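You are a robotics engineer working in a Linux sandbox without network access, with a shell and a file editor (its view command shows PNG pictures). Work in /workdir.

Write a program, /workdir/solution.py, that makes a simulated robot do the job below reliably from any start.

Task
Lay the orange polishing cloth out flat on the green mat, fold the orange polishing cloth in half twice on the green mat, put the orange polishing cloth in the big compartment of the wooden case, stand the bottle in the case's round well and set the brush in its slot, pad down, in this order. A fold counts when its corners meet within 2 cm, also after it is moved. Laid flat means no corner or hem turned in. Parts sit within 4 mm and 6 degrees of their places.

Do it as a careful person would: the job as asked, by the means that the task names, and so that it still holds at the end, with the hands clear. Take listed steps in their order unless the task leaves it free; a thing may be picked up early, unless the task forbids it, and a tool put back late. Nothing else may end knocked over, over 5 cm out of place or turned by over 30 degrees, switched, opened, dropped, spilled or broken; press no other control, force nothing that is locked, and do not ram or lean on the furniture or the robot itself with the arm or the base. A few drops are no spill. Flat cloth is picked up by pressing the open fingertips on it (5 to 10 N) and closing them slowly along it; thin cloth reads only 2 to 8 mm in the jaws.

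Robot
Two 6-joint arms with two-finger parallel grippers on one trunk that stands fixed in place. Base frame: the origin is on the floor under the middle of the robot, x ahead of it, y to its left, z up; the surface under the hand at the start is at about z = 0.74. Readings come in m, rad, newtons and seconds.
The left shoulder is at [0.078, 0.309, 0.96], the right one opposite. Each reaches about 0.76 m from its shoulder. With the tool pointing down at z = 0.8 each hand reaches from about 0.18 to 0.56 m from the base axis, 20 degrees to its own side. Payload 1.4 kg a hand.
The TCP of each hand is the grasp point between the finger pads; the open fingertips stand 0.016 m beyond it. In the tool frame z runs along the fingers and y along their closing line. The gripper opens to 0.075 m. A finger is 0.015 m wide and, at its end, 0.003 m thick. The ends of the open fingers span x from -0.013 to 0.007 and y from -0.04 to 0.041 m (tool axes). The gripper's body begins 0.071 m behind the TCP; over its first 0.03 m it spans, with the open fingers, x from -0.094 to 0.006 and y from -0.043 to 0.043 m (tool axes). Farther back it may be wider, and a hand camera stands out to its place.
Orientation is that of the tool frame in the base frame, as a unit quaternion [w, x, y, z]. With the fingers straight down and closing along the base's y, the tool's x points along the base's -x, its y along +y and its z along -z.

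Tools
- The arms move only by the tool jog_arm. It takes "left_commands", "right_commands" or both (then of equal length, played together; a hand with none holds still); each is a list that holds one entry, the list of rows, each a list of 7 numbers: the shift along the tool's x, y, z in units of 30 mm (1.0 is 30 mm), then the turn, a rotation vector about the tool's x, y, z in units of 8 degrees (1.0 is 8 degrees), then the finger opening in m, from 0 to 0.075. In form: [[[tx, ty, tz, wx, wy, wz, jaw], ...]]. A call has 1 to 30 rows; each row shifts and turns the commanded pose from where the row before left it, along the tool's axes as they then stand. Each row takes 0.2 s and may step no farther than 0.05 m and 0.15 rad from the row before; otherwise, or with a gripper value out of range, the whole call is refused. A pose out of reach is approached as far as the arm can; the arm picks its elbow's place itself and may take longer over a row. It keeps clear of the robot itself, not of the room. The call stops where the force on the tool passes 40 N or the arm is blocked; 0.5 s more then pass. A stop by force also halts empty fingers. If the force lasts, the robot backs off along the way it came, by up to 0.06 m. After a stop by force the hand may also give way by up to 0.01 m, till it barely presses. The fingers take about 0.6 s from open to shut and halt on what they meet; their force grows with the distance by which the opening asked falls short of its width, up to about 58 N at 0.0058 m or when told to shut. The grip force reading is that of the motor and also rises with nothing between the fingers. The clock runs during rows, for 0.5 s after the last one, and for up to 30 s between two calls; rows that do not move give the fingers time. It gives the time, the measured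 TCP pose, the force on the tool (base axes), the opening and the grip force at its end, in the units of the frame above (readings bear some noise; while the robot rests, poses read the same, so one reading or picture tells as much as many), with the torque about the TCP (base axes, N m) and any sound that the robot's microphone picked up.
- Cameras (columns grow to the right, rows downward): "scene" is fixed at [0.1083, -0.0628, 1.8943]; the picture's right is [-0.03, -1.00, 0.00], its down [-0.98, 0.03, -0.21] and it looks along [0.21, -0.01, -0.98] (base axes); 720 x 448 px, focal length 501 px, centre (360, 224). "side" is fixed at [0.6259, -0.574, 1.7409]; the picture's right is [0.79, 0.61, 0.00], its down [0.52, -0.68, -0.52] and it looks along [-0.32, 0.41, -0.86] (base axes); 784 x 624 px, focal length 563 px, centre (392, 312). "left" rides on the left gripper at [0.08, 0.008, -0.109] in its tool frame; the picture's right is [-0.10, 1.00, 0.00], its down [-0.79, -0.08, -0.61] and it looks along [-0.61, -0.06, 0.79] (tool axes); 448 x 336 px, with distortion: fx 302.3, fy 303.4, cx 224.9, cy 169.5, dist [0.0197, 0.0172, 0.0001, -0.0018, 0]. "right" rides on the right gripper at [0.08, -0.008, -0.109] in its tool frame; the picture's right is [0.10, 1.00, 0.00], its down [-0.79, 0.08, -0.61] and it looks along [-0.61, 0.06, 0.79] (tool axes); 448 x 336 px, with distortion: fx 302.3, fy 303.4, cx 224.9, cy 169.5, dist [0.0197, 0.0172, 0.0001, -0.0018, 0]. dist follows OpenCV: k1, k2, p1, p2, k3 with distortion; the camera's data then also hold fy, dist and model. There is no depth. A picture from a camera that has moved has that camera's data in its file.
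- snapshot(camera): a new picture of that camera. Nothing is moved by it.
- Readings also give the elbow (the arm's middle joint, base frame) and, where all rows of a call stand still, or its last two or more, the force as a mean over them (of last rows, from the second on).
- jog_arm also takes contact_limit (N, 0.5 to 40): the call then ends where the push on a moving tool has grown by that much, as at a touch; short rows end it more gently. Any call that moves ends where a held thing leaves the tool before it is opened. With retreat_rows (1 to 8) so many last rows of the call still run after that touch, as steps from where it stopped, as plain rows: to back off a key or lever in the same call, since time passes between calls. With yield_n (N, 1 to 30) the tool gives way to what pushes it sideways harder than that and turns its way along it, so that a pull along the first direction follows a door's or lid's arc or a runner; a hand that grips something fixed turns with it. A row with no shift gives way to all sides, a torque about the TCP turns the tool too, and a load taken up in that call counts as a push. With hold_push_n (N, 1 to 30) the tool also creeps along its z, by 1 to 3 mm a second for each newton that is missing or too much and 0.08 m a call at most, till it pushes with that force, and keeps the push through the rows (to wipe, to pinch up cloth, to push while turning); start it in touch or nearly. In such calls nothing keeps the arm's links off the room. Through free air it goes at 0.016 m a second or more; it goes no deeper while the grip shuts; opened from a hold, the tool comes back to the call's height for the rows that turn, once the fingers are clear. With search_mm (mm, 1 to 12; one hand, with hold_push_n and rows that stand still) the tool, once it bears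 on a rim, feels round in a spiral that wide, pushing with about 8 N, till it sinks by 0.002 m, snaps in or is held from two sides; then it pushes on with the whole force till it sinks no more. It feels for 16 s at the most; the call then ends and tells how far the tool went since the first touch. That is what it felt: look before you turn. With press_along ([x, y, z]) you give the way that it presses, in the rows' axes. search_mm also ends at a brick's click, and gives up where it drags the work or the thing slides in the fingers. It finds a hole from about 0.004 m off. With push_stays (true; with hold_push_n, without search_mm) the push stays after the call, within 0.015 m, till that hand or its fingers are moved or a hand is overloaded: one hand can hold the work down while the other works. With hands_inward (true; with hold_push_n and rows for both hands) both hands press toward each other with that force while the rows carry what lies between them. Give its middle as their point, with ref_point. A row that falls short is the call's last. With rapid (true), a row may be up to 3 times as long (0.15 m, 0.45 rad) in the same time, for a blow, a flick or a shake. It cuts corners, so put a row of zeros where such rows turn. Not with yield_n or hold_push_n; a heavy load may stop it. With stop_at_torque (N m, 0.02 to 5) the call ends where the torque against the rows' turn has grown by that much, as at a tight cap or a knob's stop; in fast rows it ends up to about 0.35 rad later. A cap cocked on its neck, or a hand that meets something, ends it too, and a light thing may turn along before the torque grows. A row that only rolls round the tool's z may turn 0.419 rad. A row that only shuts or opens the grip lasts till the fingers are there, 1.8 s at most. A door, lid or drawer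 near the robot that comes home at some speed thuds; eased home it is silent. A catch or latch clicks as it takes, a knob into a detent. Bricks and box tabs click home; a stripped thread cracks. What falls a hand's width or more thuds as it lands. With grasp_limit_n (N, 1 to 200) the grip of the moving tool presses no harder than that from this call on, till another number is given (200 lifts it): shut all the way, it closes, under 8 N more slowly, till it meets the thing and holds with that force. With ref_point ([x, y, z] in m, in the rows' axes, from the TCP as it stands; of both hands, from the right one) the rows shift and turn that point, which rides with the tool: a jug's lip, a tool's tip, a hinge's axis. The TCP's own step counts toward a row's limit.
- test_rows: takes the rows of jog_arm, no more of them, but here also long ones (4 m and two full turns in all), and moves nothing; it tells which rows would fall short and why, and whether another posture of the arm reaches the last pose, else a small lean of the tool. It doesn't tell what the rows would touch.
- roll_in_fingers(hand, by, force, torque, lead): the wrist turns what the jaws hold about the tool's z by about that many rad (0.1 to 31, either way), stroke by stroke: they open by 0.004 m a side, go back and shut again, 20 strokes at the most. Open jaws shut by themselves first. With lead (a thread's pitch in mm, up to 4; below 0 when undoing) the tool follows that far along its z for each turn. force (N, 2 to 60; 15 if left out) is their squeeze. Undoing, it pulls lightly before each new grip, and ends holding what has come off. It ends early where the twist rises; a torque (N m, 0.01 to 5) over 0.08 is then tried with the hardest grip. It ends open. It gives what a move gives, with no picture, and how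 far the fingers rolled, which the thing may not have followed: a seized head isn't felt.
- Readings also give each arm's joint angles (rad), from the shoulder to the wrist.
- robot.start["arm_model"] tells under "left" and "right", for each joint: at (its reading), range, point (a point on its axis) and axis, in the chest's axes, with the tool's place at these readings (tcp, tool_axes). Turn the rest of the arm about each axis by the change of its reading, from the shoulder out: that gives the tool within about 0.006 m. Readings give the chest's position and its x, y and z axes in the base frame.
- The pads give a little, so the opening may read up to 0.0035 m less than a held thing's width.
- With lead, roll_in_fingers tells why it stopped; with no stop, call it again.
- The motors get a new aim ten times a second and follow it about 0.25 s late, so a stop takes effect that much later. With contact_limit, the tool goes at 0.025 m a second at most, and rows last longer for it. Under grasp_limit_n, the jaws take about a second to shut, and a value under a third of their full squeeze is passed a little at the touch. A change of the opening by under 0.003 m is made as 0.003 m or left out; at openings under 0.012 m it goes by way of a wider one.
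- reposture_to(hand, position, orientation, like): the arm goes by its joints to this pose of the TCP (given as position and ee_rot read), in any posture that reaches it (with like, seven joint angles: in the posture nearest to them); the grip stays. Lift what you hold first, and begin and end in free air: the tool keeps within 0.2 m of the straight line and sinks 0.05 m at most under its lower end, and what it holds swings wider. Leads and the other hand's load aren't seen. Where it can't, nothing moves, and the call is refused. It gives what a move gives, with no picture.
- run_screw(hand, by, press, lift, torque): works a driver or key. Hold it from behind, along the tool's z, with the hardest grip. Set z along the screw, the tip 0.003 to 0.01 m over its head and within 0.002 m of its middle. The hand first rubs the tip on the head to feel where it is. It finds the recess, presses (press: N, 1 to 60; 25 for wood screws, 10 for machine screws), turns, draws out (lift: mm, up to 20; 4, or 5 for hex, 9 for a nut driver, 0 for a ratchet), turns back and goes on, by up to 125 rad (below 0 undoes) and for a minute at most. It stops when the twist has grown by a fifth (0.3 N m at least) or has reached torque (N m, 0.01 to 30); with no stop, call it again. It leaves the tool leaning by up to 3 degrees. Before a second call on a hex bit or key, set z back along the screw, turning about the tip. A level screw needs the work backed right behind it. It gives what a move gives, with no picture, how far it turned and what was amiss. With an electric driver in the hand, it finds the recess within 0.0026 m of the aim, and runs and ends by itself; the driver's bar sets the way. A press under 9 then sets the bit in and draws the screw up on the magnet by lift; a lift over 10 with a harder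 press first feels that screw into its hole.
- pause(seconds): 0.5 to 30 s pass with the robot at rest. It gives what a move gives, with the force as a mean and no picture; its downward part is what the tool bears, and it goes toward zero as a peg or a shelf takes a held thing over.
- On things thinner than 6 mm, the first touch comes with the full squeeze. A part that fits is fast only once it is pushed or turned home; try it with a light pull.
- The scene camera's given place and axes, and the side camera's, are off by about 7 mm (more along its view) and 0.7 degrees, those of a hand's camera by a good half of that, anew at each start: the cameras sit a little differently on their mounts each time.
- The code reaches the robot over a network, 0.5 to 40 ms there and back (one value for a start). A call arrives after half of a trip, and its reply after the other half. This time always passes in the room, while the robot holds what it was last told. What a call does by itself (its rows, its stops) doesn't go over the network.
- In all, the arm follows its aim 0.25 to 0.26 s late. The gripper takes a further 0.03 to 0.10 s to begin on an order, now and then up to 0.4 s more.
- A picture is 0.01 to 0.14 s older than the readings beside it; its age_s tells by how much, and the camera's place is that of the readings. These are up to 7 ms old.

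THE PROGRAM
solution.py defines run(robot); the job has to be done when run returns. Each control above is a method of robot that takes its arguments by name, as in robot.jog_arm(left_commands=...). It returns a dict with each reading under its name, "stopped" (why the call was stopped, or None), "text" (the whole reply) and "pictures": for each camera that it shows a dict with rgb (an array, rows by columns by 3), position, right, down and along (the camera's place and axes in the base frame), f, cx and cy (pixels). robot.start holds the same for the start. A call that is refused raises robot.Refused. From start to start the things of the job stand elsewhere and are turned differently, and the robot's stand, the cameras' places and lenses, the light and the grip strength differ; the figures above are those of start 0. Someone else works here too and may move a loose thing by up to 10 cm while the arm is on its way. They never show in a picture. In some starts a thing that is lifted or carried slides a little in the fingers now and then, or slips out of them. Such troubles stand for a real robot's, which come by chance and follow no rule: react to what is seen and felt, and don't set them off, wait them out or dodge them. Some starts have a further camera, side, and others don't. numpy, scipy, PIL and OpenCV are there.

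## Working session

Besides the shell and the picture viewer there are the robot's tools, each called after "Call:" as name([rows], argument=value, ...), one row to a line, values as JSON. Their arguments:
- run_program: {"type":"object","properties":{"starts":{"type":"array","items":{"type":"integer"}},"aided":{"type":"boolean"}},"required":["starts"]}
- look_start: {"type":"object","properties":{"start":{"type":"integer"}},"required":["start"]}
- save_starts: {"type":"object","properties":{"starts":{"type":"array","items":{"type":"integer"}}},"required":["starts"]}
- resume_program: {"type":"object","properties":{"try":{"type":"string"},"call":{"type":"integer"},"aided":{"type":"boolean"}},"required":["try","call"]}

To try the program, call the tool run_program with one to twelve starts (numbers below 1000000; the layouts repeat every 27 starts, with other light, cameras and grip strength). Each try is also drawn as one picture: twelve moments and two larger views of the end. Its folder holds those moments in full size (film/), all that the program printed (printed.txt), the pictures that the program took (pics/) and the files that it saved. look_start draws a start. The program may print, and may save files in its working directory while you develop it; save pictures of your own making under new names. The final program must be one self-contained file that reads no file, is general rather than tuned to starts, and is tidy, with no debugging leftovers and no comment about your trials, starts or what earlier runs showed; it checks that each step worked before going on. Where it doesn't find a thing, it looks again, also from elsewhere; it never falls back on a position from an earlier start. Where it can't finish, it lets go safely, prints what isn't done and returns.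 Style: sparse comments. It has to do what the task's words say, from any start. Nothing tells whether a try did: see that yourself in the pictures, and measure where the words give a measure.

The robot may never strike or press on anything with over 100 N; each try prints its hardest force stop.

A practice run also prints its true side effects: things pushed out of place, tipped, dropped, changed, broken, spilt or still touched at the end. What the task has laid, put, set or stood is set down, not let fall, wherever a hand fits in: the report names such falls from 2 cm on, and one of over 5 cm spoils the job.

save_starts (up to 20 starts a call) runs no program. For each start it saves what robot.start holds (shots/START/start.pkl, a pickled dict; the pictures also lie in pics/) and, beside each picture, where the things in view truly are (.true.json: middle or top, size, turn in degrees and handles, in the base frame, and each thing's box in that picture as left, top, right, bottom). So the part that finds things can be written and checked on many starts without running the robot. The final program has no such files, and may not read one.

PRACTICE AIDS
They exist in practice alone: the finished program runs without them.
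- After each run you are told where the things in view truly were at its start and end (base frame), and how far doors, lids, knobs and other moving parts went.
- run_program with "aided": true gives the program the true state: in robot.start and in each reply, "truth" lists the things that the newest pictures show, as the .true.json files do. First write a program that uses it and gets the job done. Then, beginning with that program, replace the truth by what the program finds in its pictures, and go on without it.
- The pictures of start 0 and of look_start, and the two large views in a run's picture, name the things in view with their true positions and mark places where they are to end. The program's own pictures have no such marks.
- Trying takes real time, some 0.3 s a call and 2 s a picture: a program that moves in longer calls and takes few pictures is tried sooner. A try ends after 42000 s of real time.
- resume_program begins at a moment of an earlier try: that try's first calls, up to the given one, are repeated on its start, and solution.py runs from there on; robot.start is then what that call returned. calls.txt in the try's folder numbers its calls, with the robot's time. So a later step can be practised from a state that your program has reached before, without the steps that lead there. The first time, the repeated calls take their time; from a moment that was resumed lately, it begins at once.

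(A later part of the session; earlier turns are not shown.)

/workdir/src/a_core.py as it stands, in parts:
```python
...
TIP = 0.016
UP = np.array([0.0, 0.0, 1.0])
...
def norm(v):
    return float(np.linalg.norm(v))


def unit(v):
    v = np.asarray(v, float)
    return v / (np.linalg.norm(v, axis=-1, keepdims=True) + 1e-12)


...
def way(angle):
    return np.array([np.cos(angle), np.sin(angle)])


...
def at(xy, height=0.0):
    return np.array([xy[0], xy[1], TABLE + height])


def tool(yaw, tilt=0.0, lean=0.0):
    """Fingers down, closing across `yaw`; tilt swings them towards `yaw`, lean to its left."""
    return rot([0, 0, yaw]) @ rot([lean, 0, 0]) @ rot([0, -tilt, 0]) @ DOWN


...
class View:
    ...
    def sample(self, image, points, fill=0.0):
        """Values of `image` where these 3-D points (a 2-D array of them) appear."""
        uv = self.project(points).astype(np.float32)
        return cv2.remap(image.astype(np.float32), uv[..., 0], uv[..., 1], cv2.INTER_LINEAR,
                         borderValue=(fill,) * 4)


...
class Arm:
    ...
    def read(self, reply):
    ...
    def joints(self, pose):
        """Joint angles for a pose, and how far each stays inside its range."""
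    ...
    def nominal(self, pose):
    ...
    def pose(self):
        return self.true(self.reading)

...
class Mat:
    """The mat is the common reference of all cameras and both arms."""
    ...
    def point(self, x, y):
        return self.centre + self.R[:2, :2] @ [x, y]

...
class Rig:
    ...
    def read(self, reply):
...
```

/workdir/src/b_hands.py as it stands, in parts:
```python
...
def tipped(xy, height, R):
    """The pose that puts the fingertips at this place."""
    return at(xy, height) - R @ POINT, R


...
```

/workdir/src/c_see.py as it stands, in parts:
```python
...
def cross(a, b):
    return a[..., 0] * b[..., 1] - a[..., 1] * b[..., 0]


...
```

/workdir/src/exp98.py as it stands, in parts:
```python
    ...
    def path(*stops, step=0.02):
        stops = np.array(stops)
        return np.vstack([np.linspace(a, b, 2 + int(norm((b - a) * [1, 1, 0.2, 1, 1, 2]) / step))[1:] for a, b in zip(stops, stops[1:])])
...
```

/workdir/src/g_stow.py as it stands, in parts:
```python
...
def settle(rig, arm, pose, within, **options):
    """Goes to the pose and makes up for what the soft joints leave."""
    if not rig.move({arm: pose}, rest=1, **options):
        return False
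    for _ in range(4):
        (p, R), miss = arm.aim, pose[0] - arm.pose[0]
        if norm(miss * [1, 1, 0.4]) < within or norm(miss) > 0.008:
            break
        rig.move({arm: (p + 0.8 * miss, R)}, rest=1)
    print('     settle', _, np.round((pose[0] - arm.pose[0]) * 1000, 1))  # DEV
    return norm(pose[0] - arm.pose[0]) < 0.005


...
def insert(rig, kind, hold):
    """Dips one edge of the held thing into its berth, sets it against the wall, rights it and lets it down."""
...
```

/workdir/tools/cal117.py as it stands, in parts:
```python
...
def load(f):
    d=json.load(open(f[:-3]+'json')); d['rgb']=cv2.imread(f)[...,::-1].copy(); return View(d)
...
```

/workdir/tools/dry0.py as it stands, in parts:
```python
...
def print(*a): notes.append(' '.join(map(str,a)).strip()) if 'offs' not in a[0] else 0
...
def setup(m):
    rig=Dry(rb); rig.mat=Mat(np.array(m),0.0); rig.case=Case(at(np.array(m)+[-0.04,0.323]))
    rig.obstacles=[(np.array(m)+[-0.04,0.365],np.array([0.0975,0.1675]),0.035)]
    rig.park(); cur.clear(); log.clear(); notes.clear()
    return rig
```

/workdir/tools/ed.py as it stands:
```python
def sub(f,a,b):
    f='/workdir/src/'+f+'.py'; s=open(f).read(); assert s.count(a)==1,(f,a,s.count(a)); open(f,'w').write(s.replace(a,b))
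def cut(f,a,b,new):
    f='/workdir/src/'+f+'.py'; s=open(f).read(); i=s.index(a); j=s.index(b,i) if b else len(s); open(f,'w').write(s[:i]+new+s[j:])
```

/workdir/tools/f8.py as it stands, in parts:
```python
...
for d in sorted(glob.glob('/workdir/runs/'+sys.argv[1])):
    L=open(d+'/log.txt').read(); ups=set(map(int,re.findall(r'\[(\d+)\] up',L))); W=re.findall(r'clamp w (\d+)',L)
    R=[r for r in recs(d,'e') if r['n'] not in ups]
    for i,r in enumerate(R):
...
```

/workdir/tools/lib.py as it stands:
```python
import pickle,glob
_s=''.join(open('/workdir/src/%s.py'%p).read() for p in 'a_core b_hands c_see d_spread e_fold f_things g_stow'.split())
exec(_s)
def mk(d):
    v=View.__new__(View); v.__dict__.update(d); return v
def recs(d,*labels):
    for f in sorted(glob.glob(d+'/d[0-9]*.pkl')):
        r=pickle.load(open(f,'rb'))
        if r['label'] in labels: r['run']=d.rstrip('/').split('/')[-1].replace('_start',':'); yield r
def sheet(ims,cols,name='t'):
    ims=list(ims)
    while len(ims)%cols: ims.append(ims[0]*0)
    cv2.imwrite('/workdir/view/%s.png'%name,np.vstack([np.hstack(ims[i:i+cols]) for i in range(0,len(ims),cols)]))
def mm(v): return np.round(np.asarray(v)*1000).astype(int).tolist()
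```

```bash
cd /workdir && ls runs/261_start114/ | head -80 | tr '\n' ' '; ls runs/261_start114/film | tr '\n' ' '; ls runs/261_start114/pics | tail -40 | tr '\n' ' '; sed -n '468,493p' runs/261_start114/calls.txt | cut -c1-200; python3 - <<'E'
import sys; sys.path.insert(0,'/workdir/tools')
from lib import *
R=list(recs('/workdir/runs/261_start114','near','close'))
ims=[]
for r in R[:6]:
    v=mk(r['views'][0]); ims.append(v.rgb[...,::-1].copy()); print(r['n'], v.reading[0], v.tool[0])
sheet(ims,3)
E
```

```text
calls.txt d001.pkl d002.pkl d003.pkl d004.pkl d005.pkl d006.pkl d007.pkl d008.pkl d009.pkl d010.pkl d011.pkl d012.pkl d013.pkl d014.pkl d015.pkl d016.pkl d017.pkl d018.pkl d019.pkl d020.pkl d021.pkl d022.pkl d023.pkl d024.pkl d025.pkl d026.pkl d027.pkl d028.pkl d029.pkl d030.pkl d031.pkl d032.pkl d033.pkl d034.pkl d035.pkl d036.pkl d037.pkl d038.pkl d039.pkl d040.pkl d041.pkl d042.pkl d043.pkl d044.pkl d045.pkl d046.pkl d047.pkl d048.pkl d049.pkl d050.pkl d051.pkl d052.pkl d053.pkl d054.pkl d055.pkl d056.pkl d057.pkl d058.pkl d059.pkl d060.pkl d061.pkl d062.pkl d063.pkl d064.pkl d065.pkl d066.pkl d067.pkl d068.pkl d069.pkl d070.pkl d071.pkl d072.pkl d073.pkl d074.pkl d075.pkl d076.pkl d077.pkl d078.pkl d079.pkl 00_0s.png 01_64s.png 02_189s.png 03_297s.png 04_403s.png 05_503s.png 06_638s.png 07_745s.png 08_820s.png 09_881s.png 10_963s.png 11_1023s.png 587_left.json 587_left.png 589_left.json 589_left.png 595_scene.json 595_scene.png 596_side.json 596_side.png 597_left.json 597_left.png 599_left.json 599_left.png 601_left.json 601_left.png 603_left.json 603_left.png 609_scene.json 609_scene.png 610_side.json 610_side.png 611_left.json 611_left.png 613_left.json 613_left.png 615_left.json 615_left.png 617_left.json 617_left.png 623_scene.json 623_scene.png 624_side.json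 624_side.png 625_left.json 625_left.png 627_left.json 627_left.png 629_left.json 629_left.png 631_left.json 631_left.png 468 819.8 s snapshot
469 823.6 s jog_arm
470 824.9 s jog_arm
471 827.4 s jog_arm
472 828.3 s jog_arm
473 832.1 s jog_arm
474 832.1 s snapshot
475 832.1 s snapshot
476 836.2 s jog_arm
477 836.3 s snapshot
478 836.3 s snapshot
479 837.8 s jog_arm
480 839.1 s jog_arm
481 846.2 s jog_arm
482 847.4 s jog_arm
483 850.0 s jog_arm
484 850.9 s jog_arm
485 852.9 s jog_arm
486 854.2 s jog_arm
487 855.4 s jog_arm
488 859.1 s jog_arm
489 860.1 s jog_arm
490 860.1 s snapshot
491 860.1 s snapshot
492 860.2 s snapshot
493 871.4 s jog_arm
57 [ 0.43054597 -0.43530681  0.82731182] [ 0.43923889 -0.44174317  0.82645643]
71 [ 0.31738665 -0.14672511  0.83589106] [ 0.33394704 -0.13956754  0.82637021]
89 [ 0.40231798 -0.12697532  0.82181287] [ 0.41038796 -0.12819595  0.82536437]
97 [ 0.38734243 -0.12989603  0.82075531] [ 0.39487825 -0.13122964  0.82605055]
105 [ 0.3947631  -0.12035229  0.82097018] [ 0.40236649 -0.12150903  0.82576452]
201 [0.49846248 0.01562652 0.83381785] [0.50720091 0.02053982 0.82860939]
```

View /workdir/view/t.png

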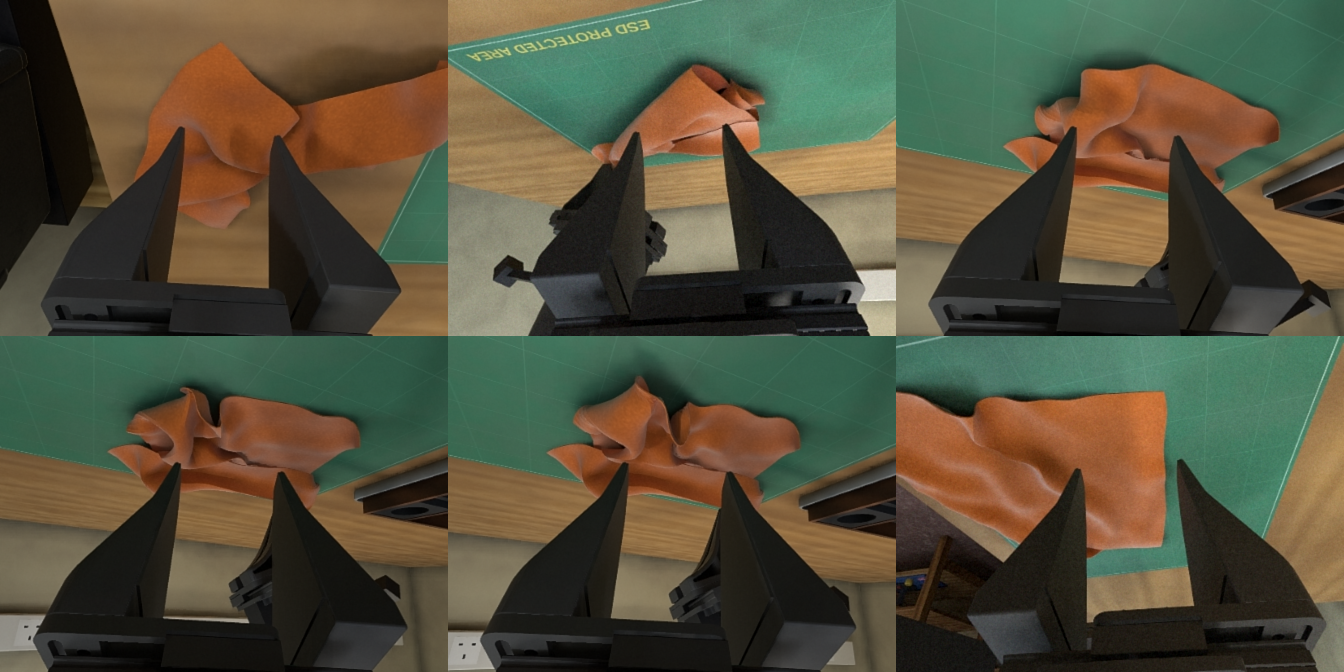

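```bash
cd /workdir && python3 - <<'E'
import sys; sys.path.insert(0,'/workdir/tools')
from lib import *
R=[r for r in recs('/workdir/runs/261_start114','near','close') if r['n']>490]
ims=[]
for r in R[:3]:
    v=mk(r['views'][0]); ims.append(v.rgb[...,::-1].copy()); print(r['n'], v.reading[0], v.tool[0], r['thing'][1])
for f in ('09_881s','10_963s','11_1023s'):
    im=cv2.imread('/workdir/runs/261_start114/film/%s.png'%f); print(im.shape); ims.append(cv2.resize(im,(448,336)))
sheet(ims,3)
E
sed -n '/    def jog/,/    def send/p' src/a_core.py; sed -n '/    def park/,/    def calibrate/p' src/a_core.py
```

```text
494 [0.47639403 0.46012076 0.90669906] [0.48385039 0.45098202 0.9053284 ] [0.50520937 0.48123511 0.74      ]
496 [0.4807299  0.46797854 0.87010237] [0.48737614 0.45814493 0.86613666] [0.50447178 0.48293076 0.74      ]
498 [0.49044454 0.47718811 0.83114377] [0.49715433 0.46701677 0.82707293] [0.50333802 0.48287924 0.74      ]
(400, 640, 3)
(400, 640, 3)
(400, 640, 3)
    def jog(self, steps, **options):
        """Plays the first steps in one call; returns how many are behind it, and why it ended early if it did."""
        rows, done, after = {arm: [] for arm in steps[0]}, 0, []
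        while done < len(steps) and len(after) < 30:
            parts = 1
            for arm, ((p, R), _) in steps[done].items():
                p0, R0 = arm.command
                length = max(norm(p - p0) / 0.048, norm(rotvec(R0.T @ R)) / 0.145)
                parts = max(parts, np.ceil(length / (3 if options.get("rapid") else 1)))
            for arm, (pose, arm.jaw) in steps[done].items():
                (p0, R0), (p, R) = arm.command, blend(arm.command, pose, 1 / parts)
                row = np.r_[R0.T @ (p - p0) / 0.03, np.degrees(rotvec(R0.T @ R)) / 8]
                rows[arm].append([*np.where(np.abs(row) < 1e-6, 0, row).tolist(), float(arm.jaw)])
                arm.command = p, R
            done += parts == 1
            after.append((done, {arm: arm.command for arm in rows}))
        reply = self.robot.jog_arm(**{arm.side + "_commands": [rows[arm]] for arm in rows}, **options)
        halt = reply["stopped"] or "".join(re.findall(r".*out of reach.*", reply["text"]))
        if halt:
            row = re.search(r"row (\d+)", halt)
            done, poses = after[min(int(row.group(1)), len(after)) - 1 if row else -1]
            for arm in rows:
                arm.read(reply)
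                arm.command = arm.reading if reply["stopped"] or arm.side + " hand" in halt else poses[arm]
                arm.astray = True
        self.read(reply)
        return done, halt

    def send(self, plan, **options):
    def park(self, *arms):
        """A halted call leaves the commanded pose in doubt; at home it is set anew."""
        arms = arms or self.arms
        if self.swing({arm: self.home(arm) for arm in arms}):
            for arm in (arm for arm in arms if arm.astray or norm(arm.reading[0] - arm.command[0]) > 0.015):
                x, y, z, w = Rotation.from_matrix(arm.command[1]).as_quat()
                with suppress(self.robot.Refused):
                    self.read(self.robot.reposture_to(hand=arm.side, position=arm.command[0].tolist(),
                                                      orientation=[w, x, y, z], like=np.insert(arm.q, 2, 0).tolist()))
                    arm.astray = False

    def survey_poses(self, arm, count):
        """Well spread poses from which the hand camera sees the edges of the mat."""
        options = []
        for yaw, tilt, lean, far in product(np.linspace(-1.2, 1.2, 9), np.linspace(-0.4, 0.5, 6),
                                            (-0.35, 0, 0.35), (0.33, 0.40, 0.47)):
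            R = tool(arm.bearing(self.mat.centre) + yaw, tilt, lean)
            sight = R @ unit([-0.4, 0, 0.9])
            p = at(self.mat.centre) - far * sight - R @ arm.lens
            q, slack = arm.joints((p, R))
            if slack.min() > 0.1 and sight[2] < -0.6 and p[2] > 0.9 and p[0] > 0.24 and p[1] * arm.sign > -0.14:
                options.append((q * [2, 1.5, 1.5, 1, 1.5, 0.7], (p, R)))
        chosen = [min(options, key=lambda o: o[0][5])]
        while len(chosen) < count:
            chosen.append(max(options, key=lambda o: min(norm(o[0] - c[0]) for c in chosen)))
        poses = [pose for _, pose in sorted(chosen, key=lambda o: o[0][5])]
        yaw = -arm.sign * arm.bearing(self.mat.centre)
        first, last = (arm.chain([yaw + 0.35 * s, 0.93, 0.63, 1.44, np.pi / 2 + 0.3 * s, 1.25 * s])[0] for s in (-1, 1))
        return [first, *poses, last]

    def calibrate(self):
```

View /workdir/view/t.png

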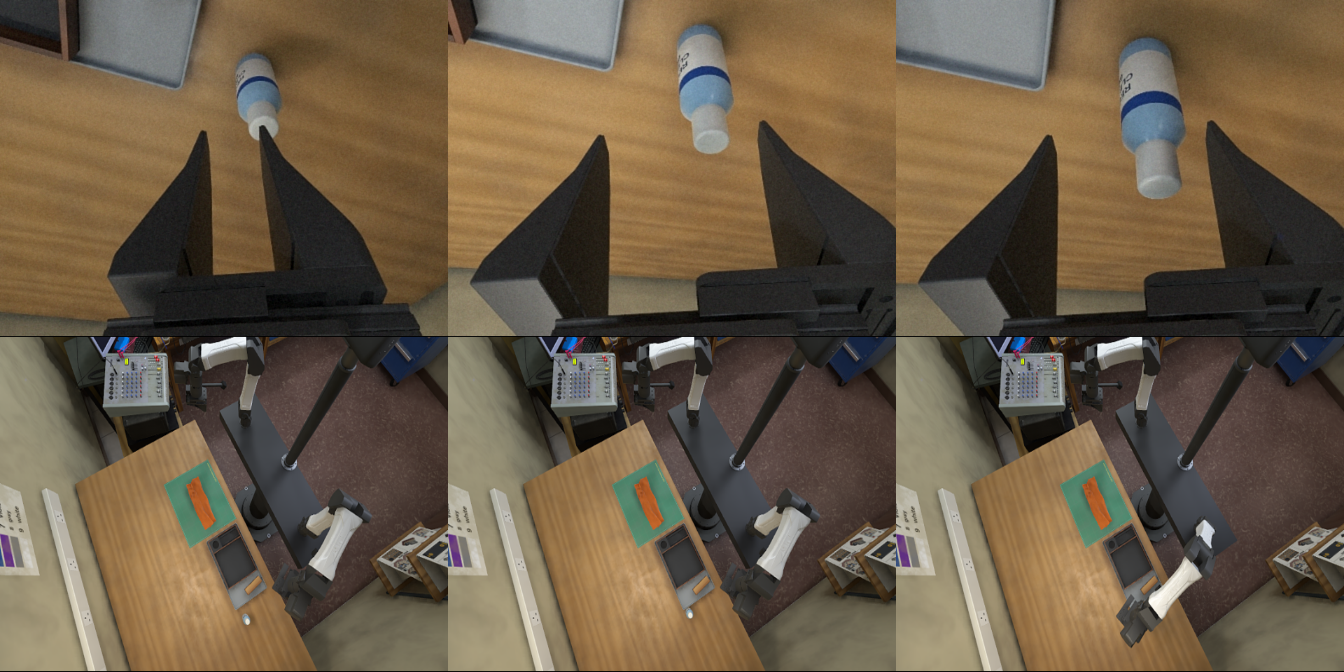

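```bash
cd /workdir && python3 - <<'E'
exec(open('tools/ed.py').read())
sub('g_stow',"    return norm(pose[0] - arm.pose[0]) < 0.005\n","    arrived = norm(pose[0] - arm.pose[0]) < 0.005\n    arm.astray |= not arrived\n    return arrived\n")
E
cat tools/f8.py; cat > tools/f9.py <<'E'
import sys,re; sys.path.insert(0,'/workdir/tools')
from lib import *
ims=[]
for d in sorted(glob.glob('/workdir/runs/'+sys.argv[1])):
    L=open(d+'/log.txt').read(); R=list(recs(d,'e'))
    W=re.findall(r'clamp w (\d+)\n(?:  \[\d+\] up w \d+ ([\d.]+) (\S+))?',L); k=0
    for i,r in enumerate(R):
        if i+1<len(R) and R[i+1]['n']-r['n']==3:
            v=mk(r['views'][0]); p,Rt=v.tool; t=p+Rt@np.array([-0.003,-0.023,TIP]); ah=-Rt[:,0]*[1,1,0]; ah=unit(ah); lf=np.cross(UP,ah)
            xs=np.arange(-0.04,0.04,0.00033); zs=np.arange(0.036,-0.008,-0.00033)
            P=at(t[:2])+0.025*lf+xs[None,:,None]*ah+zs[:,None,None]*UP
            im=np.clip(v.sample(v.rgb[...,::-1],P)*1.5,0,255).astype(np.uint8).copy()
            z0=int(0.036/0.00033); x0=len(xs)//2
            cv2.rectangle(im,(x0-22,z0-21),(x0+22,z0-12),(255,255,255),1); cv2.line(im,(0,z0),(12,z0),(255,255,255),1)
            w=W[k] if k<len(W) else ('?','',''); k+=1
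            cv2.putText(im,'%s w%s %s'%(r['run'][4:],w[0],w[2][2:].split(']')[0]),(3,12),0,0.42,(255,255,255),1); ims.append(im)
sheet(ims,7)
E
python3 tools/f9.py '261_*'
```

```text
import sys; sys.path.insert(0,'/workdir/tools')
from lib import *
ims=[]
for d in sorted(glob.glob('/workdir/runs/'+sys.argv[1])):
    L=open(d+'/log.txt').read(); ups=set(map(int,re.findall(r'\[(\d+)\] up',L))); W=re.findall(r'clamp w (\d+)',L)
    R=[r for r in recs(d,'e') if r['n'] not in ups]
    for i,r in enumerate(R):
        v=mk(r['views'][0]); im=(255*(v.rgb[70:200,150:260]/255.)**0.6).astype(np.uint8)
        im=cv2.resize(np.ascontiguousarray(np.rot90(im[...,::-1])),None,fx=1.45,fy=1.45,interpolation=cv2.INTER_CUBIC); cv2.putText(im,'%s %d w%s'%(r['run'][4:],r['n'],W[i//2]),(3,12),0,0.4,(255,255,255),1); ims.append(im)
sheet(ims[:int(sys.argv[2])],10)
```

View /workdir/view/t.png

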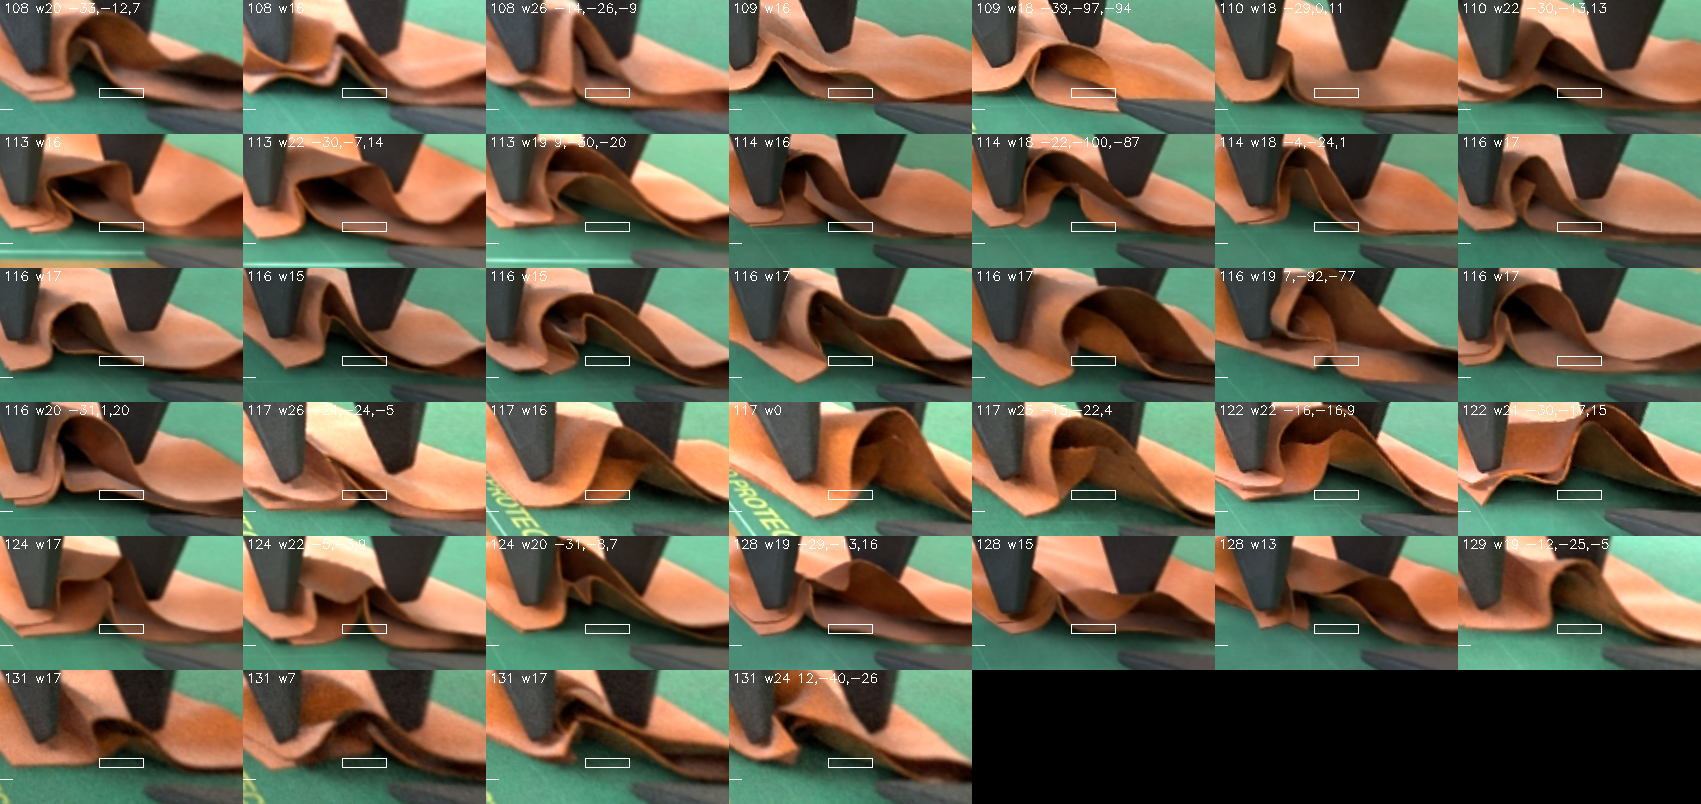

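```bash
cd /workdir; grep -n "arrived" src/g_stow.py; cat tools/dry0.py; cat tools/dry19.py; grep -n -A6 "^def lane\|^def remote" src/*.py | grep -v exp; grep -E "free1|turned|fold_twice \[|end " runs/261_start109/log.txt | cut -c1-190 | head -12; grep -n -A8 "^def chroma\|^def tool" src/a_core.py; grep -n "^LOW\|^HIGH\|^FINGERTIPS\|^STIFF" src/a_core.py
```

```text
61:    arrived = norm(pose[0] - arm.pose[0]) < 0.005
62:    arm.astray |= not arrived
63:    return arrived
import sys,pickle,numpy as np,re
src=''.join(open(f'/workdir/src/{p}.py').read() for p in 'a_core b_hands c_see d_spread e_fold f_things g_stow'.split())
exec(src)
import builtins
notes=[]; V=1
def print(*a): notes.append(' '.join(map(str,a)).strip()) if 'offs' not in a[0] else 0
def all3(*a): pass
def shot(*a): pass
def gauge(*a): pass
def mm(v): return np.round(np.asarray(v)*1000).astype(int).tolist()
last=[]
def keep(*a,**k): pass
def check_unmoved(*a): return True
def must(ok,what=''):
    if not ok: notes.append('MUST '+what)
start=pickle.load(open('/workdir/shots/0/start.pkl','rb'))
class RB: pass
rb=RB(); rb.start=start
MATS=[(0.475,-0.155),(0.525,-0.155),(0.525,-0.005),(0.475,0.045),(0.475,-0.105),(0.425,-0.055),(0.525,-0.105),(0.475,-0.005),(0.525,-0.055),(0.475,-0.055),(0.425,-0.105),(0.425,-0.005),(0.575,-0.055)]
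log=[]; cur=[]; full={}
def say(rig,what,*a,**k):
    if cur:
        c=np.array(cur); full[what]=c; log.append((what,c[:,0].min(),c[:,1].min(),c[:,2].min(),c[:,3].min())); cur.clear()
class Dry(Rig):
    def look(s,c): pass
    def send(s,plan,**o):
        for i in range(max(map(len,plan.values()))):
            for a,st in plan.items():
                a.command,a.jaw=st[min(i,len(st)-1)]; a.reading=a.command; a.width=max(a.jaw,0.002)
            cur.append([*(a.joints(a.command)[1].min() if a in plan else 9 for a in s.arms),apart({a:a.aim for a in s.arms}),min(clearance(s,raised(a.aim,0.006+max(0,-(a.aim[0]+a.aim[1]@POINT)[2]+TABLE))).min()>-0.005 for a in s.arms)])
        return True
class Sh:
    def __init__(s,c,yaw,size):
        s.c,s.yaw=np.array(c),yaw; last.append(s); h=np.array(size)/2
        t=np.linspace(-1,1,30); s.ring=s.c+np.vstack([np.c_[t*h[0],0*t+k*h[1]] for k in(1,-1)]+[np.c_[0*t+k*h[0],t*h[1]] for k in (1,-1)])@rot([0,0,yaw])[:2,:2].T
    def box(s): return {k:s.c+rot([0,0,s.yaw])[:2,:2]@(np.array(k)*0.125) for k in product((1,-1),repeat=2)},0
    def misfit(s,size): return s.c,s.yaw,0.003
def setup(m):
    rig=Dry(rb); rig.mat=Mat(np.array(m),0.0); rig.case=Case(at(np.array(m)+[-0.04,0.323]))
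    rig.obstacles=[(np.array(m)+[-0.04,0.365],np.array([0.0975,0.1675]),0.035)]
    rig.park(); cur.clear(); log.clear(); notes.clear()
    return rig
src0=open('/workdir/tools/dry0.py').read().replace("exec(src)","exec('\\n'.join(l for l in src.split('\\n') if not l.endswith('# DEV') or l.startswith('VAR') or 'option' in l or l.strip().startswith('rel(')))")
exec(src0)
def rel(rig,w,*a): say(rig,w)
def unmoved(*a): return True
class V:
    def sample(s,*a): return np.zeros(3)
Dry.look=lambda s,c: (say(s,'look'),V())[1]
cloth_pixels=lambda v:(0,0)
for m in MATS:
    rig=setup(m); x=np.clip(0.48-m[0],-0.005,0.05)-0.06-0.012*remote(rig)
    sh=Sh(rig.mat.point(x,lane(rig)-0.003),0,STRIP); sh.centre=sh.c
    survey=lambda rig: sh
    try:
        fold_twice(rig,sh); rig.park()
        turn_square(rig,Sh(rig.mat.point(x,lane(rig)+0.062),0,SQUARE)); rig.park()
        turn_square(rig,Sh(rig.mat.point(-0.045,0),0,SQUARE))
    except Setback as s: notes.append(str(s))
    builtins.print(m,' '.join('%s %s %.2f %d%s|'%(w[:5],'%.2f'%a if a<9 else '-',b,1000*c,'' if d else ' X') for w,a,b,c,d in [(l[0],*map(float,l[1:])) for l in log]),[n for n in notes if n[0] not in "[g"])
src/d_spread.py:32:def lane(rig):
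src/d_spread.py-33-    """Where across the mat both arms work best."""
src/d_spread.py-34-    return np.clip(-rig.mat.centre[1], -0.035, 0.035)
src/d_spread.py-35-
src/d_spread.py-36-
src/d_spread.py:37:def remote(rig):
src/d_spread.py-38-    """From 0 to 1: how much the mat strains the left arm's reach."""
src/d_spread.py-39-    return np.interp(norm(rig.mat.centre - rig.left.base), (0.58, 0.62), (0, 1))
src/d_spread.py-40-
src/d_spread.py-41-
src/d_spread.py-42-def inside(xy, inward, closing, gap):
src/d_spread.py-43-    """The spot nearest to a corner at which both open fingertips stand on the cloth."""
  [161] free1  256/256 [[-9,7,0],[-9,-248,3],[-5,-249,0]] b [-132, 151, 1]
  end 44 0 option 17 -0.01
  [173] turned 257/257 [[-7,8,0],[-29,-246,3],[-25,-248,0]] b [-120, 158, 1]
[178 279s] fold_twice [72, 7, 71, 71] open 0.50 top 16 [[-127,166,1],[-120,158,1],[-145,-90,1],[-149,-88,4]] w [250, 246]
  end 52 0 option 17 0.01
  [184] turned 257/257 [[-7,8,0],[-33,-245,3],[-29,-248,0]] b [-117, 159, 1]
[189 295s] fold_twice [72, 7, 69, 70] open 0.51 top 16 [[-124,167,1],[-117,159,1],[-146,-89,1],[-150,-86,4]] w [250, 248]
  end 40 -3 option 17 0.01
  [195] turned 256/256 [[-6,8,0],[-36,-245,3],[-31,-247,0]] b [-115, 160, 1]
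[200 311s] fold_twice [68, 7, 69, 70] open 0.51 top 16 [[-121,168,1],[-115,160,1],[-146,-87,1],[-151,-85,4]] w [250, 246]
  end 48 4 option 17 0.01
  [206] turned 256/256 [[-7,8,0],[-38,-245,3],[-33,-247,0]] b [-113, 161, 1]
70:def tool(yaw, tilt=0.0, lean=0.0):
71-    """Fingers down, closing across `yaw`; tilt swings them towards `yaw`, lean to its left."""
72-    return rot([0, 0, yaw]) @ rot([lean, 0, 0]) @ rot([0, -tilt, 0]) @ DOWN
73-
74-
75-def blend(a, b, t):
76-    return a[0] + (b[0] - a[0]) * t, a[1] @ rot(rotvec(a[1].T @ b[1]) * t)
77-
78-
--
370:def chroma(rgb, blur=0.7):
371-    """Redness, yellowness and brightness, all as logarithms."""
372-    log = np.log(cv2.GaussianBlur(rgb.astype(np.float32), (0, 0), blur) + 4)
373-    return np.dstack([log[..., 0] - log[..., 1], log[..., 1] - log[..., 2], log[..., 0]])
374-
375-
376-def mat_edge(view):
377-    """Sub-pixel points where the mat meets the bare table."""
378-    green, light, mask = greenness(view.rgb)
154:LOW = np.array([-2.58, -1.53, 0.50, -1.535, 0.035, -2.059])
155:HIGH = np.array([2.58, 2.05, 3.05, 1.535, 3.106, 2.059])
157:FINGERTIPS = np.array([[0.0056, -0.0396, TIP], [0.0056, 0.0396, TIP]])
164:STIFFNESS = np.array([80, 80, 80, 10, 10, 10])
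```

```bash
cd /workdir && cat > tools/dry20.py <<'E'
exec(open('/workdir/tools/dry0.py').read())
st=pickle.load(open('/workdir/runs/261_start109/state.pkl','rb')); s=st[161]
rig=setup((0.525,-0.155)); h=rig.left; h.error=s['arms'][0][0]; rig.mat=Mat(*s['mat']); builtins.print(s['mat'])
np.set_printoptions(precision=2,suppress=True,linewidth=150)
for c,yaw in (((-0.140,-0.097),0.0),((-0.147,-0.089),-0.09)):
  corner=rig.mat.point(*c); yaw+=rig.mat.yaw
  for skew in (0.2,0.4,0.6):
    for tilt in (0.5,0.6,0.67):
      for d in (0.055,0.046):
        heel=corner+0.012*(way(yaw)+way(yaw+np.pi/2))
        pose=tipped(heel+d*way(yaw+skew),0,tool(yaw+skew-np.pi/2,tilt))
        builtins.print(c,skew,tilt,d,h.joints(h.nominal(pose))[1],'%.3f'%norm(pose[0][:2]-h.base))
E
python3 tools/dry20.py
```

```text
(array([ 0.52199996, -0.166     ]), np.float64(0.0))
(-0.14, -0.097) 0.2 0.5 0.055 [ 1.67  0.54 -0.48  0.61  1.31  1.58] 0.662
(-0.14, -0.097) 0.2 0.5 0.046 [ 1.66  0.54 -0.45  0.61  1.32  1.59] 0.658
(-0.14, -0.097) 0.2 0.6 0.055 [ 1.69  0.53 -0.28  0.71  1.27  1.59] 0.660
(-0.14, -0.097) 0.2 0.6 0.046 [ 1.67  0.53 -0.25  0.72  1.27  1.6 ] 0.657
(-0.14, -0.097) 0.2 0.67 0.055 [ 1.7   0.52 -0.15  0.79  1.23  1.6 ] 0.659
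(-0.14, -0.097) 0.2 0.67 0.046 [ 1.68  0.52 -0.12  0.79  1.24  1.61] 0.656
(-0.14, -0.097) 0.4 0.5 0.055 [ 1.67  0.54 -0.35  0.64  1.41  1.76] 0.651
(-0.14, -0.097) 0.4 0.5 0.046 [ 1.65  0.54 -0.33  0.64  1.42  1.78] 0.649
(-0.14, -0.097) 0.4 0.6 0.055 [ 1.67  0.53 -0.14  0.75  1.38  1.77] 0.650
(-0.14, -0.097) 0.4 0.6 0.046 [ 1.66  0.53 -0.12  0.75  1.39  1.78] 0.648
(-0.14, -0.097) 0.4 0.67 0.055 [ 1.68  0.61 -0.01  0.94  1.36  1.78] 0.649
(-0.14, -0.097) 0.4 0.67 0.046 [1.67 0.65 0.01 0.98 1.37 1.79] 0.647
(-0.14, -0.097) 0.6 0.5 0.055 [ 1.65  0.54 -0.23  0.65  1.51  1.95] 0.640
(-0.14, -0.097) 0.6 0.5 0.046 [ 1.64  0.54 -0.23  0.65  1.52  1.96] 0.640
(-0.14, -0.097) 0.6 0.6 0.055 [ 1.66  0.56 -0.03  0.81  1.5   1.95] 0.639
(-0.14, -0.097) 0.6 0.6 0.046 [ 1.64  0.58 -0.03  0.82  1.51  1.97] 0.639
(-0.14, -0.097) 0.6 0.67 0.055 [1.66 0.76 0.1  1.12 1.49 1.96] 0.638
(-0.14, -0.097) 0.6 0.67 0.046 [1.64 0.76 0.1  1.12 1.5  1.97] 0.637
(-0.147, -0.089) 0.2 0.5 0.055 [ 1.67  0.54 -0.47  0.59  1.27  1.49] 0.657
(-0.147, -0.089) 0.2 0.5 0.046 [ 1.66  0.54 -0.43  0.59  1.28  1.5 ] 0.653
(-0.147, -0.089) 0.2 0.6 0.055 [ 1.69  0.53 -0.28  0.69  1.22  1.5 ] 0.656
(-0.147, -0.089) 0.2 0.6 0.046 [ 1.68  0.53 -0.24  0.69  1.23  1.51] 0.652
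(-0.147, -0.089) 0.2 0.67 0.055 [ 1.7   0.52 -0.15  0.76  1.18  1.51] 0.655
(-0.147, -0.089) 0.2 0.67 0.046 [ 1.69  0.52 -0.11  0.77  1.19  1.53] 0.651
(-0.147, -0.089) 0.4 0.5 0.055 [ 1.67  0.54 -0.32  0.63  1.37  1.68] 0.647
(-0.147, -0.089) 0.4 0.5 0.046 [ 1.66  0.54 -0.3   0.63  1.37  1.69] 0.644
(-0.147, -0.089) 0.4 0.6 0.055 [ 1.68  0.53 -0.12  0.74  1.33  1.69] 0.646
(-0.147, -0.089) 0.4 0.6 0.046 [ 1.67  0.53 -0.09  0.74  1.34  1.7 ] 0.643
(-0.147, -0.089) 0.4 0.67 0.055 [ 1.69  0.63 -0.    0.95  1.3   1.7 ] 0.645
(-0.147, -0.089) 0.4 0.67 0.046 [1.68 0.68 0.03 1.   1.31 1.71] 0.642
(-0.147, -0.089) 0.6 0.5 0.055 [ 1.66  0.54 -0.2   0.65  1.46  1.87] 0.636
(-0.147, -0.089) 0.6 0.5 0.046 [ 1.64  0.54 -0.19  0.65  1.47  1.88] 0.635
(-0.147, -0.089) 0.6 0.6 0.055 [ 1.67  0.64 -0.01  0.89  1.44  1.87] 0.635
(-0.147, -0.089) 0.6 0.6 0.046 [1.65 0.66 0.   0.91 1.45 1.89] 0.634
(-0.147, -0.089) 0.6 0.67 0.055 [1.67 0.78 0.13 1.14 1.43 1.88] 0.634
(-0.147, -0.089) 0.6 0.67 0.046 [1.65 0.79 0.14 1.15 1.44 1.89] 0.633
```

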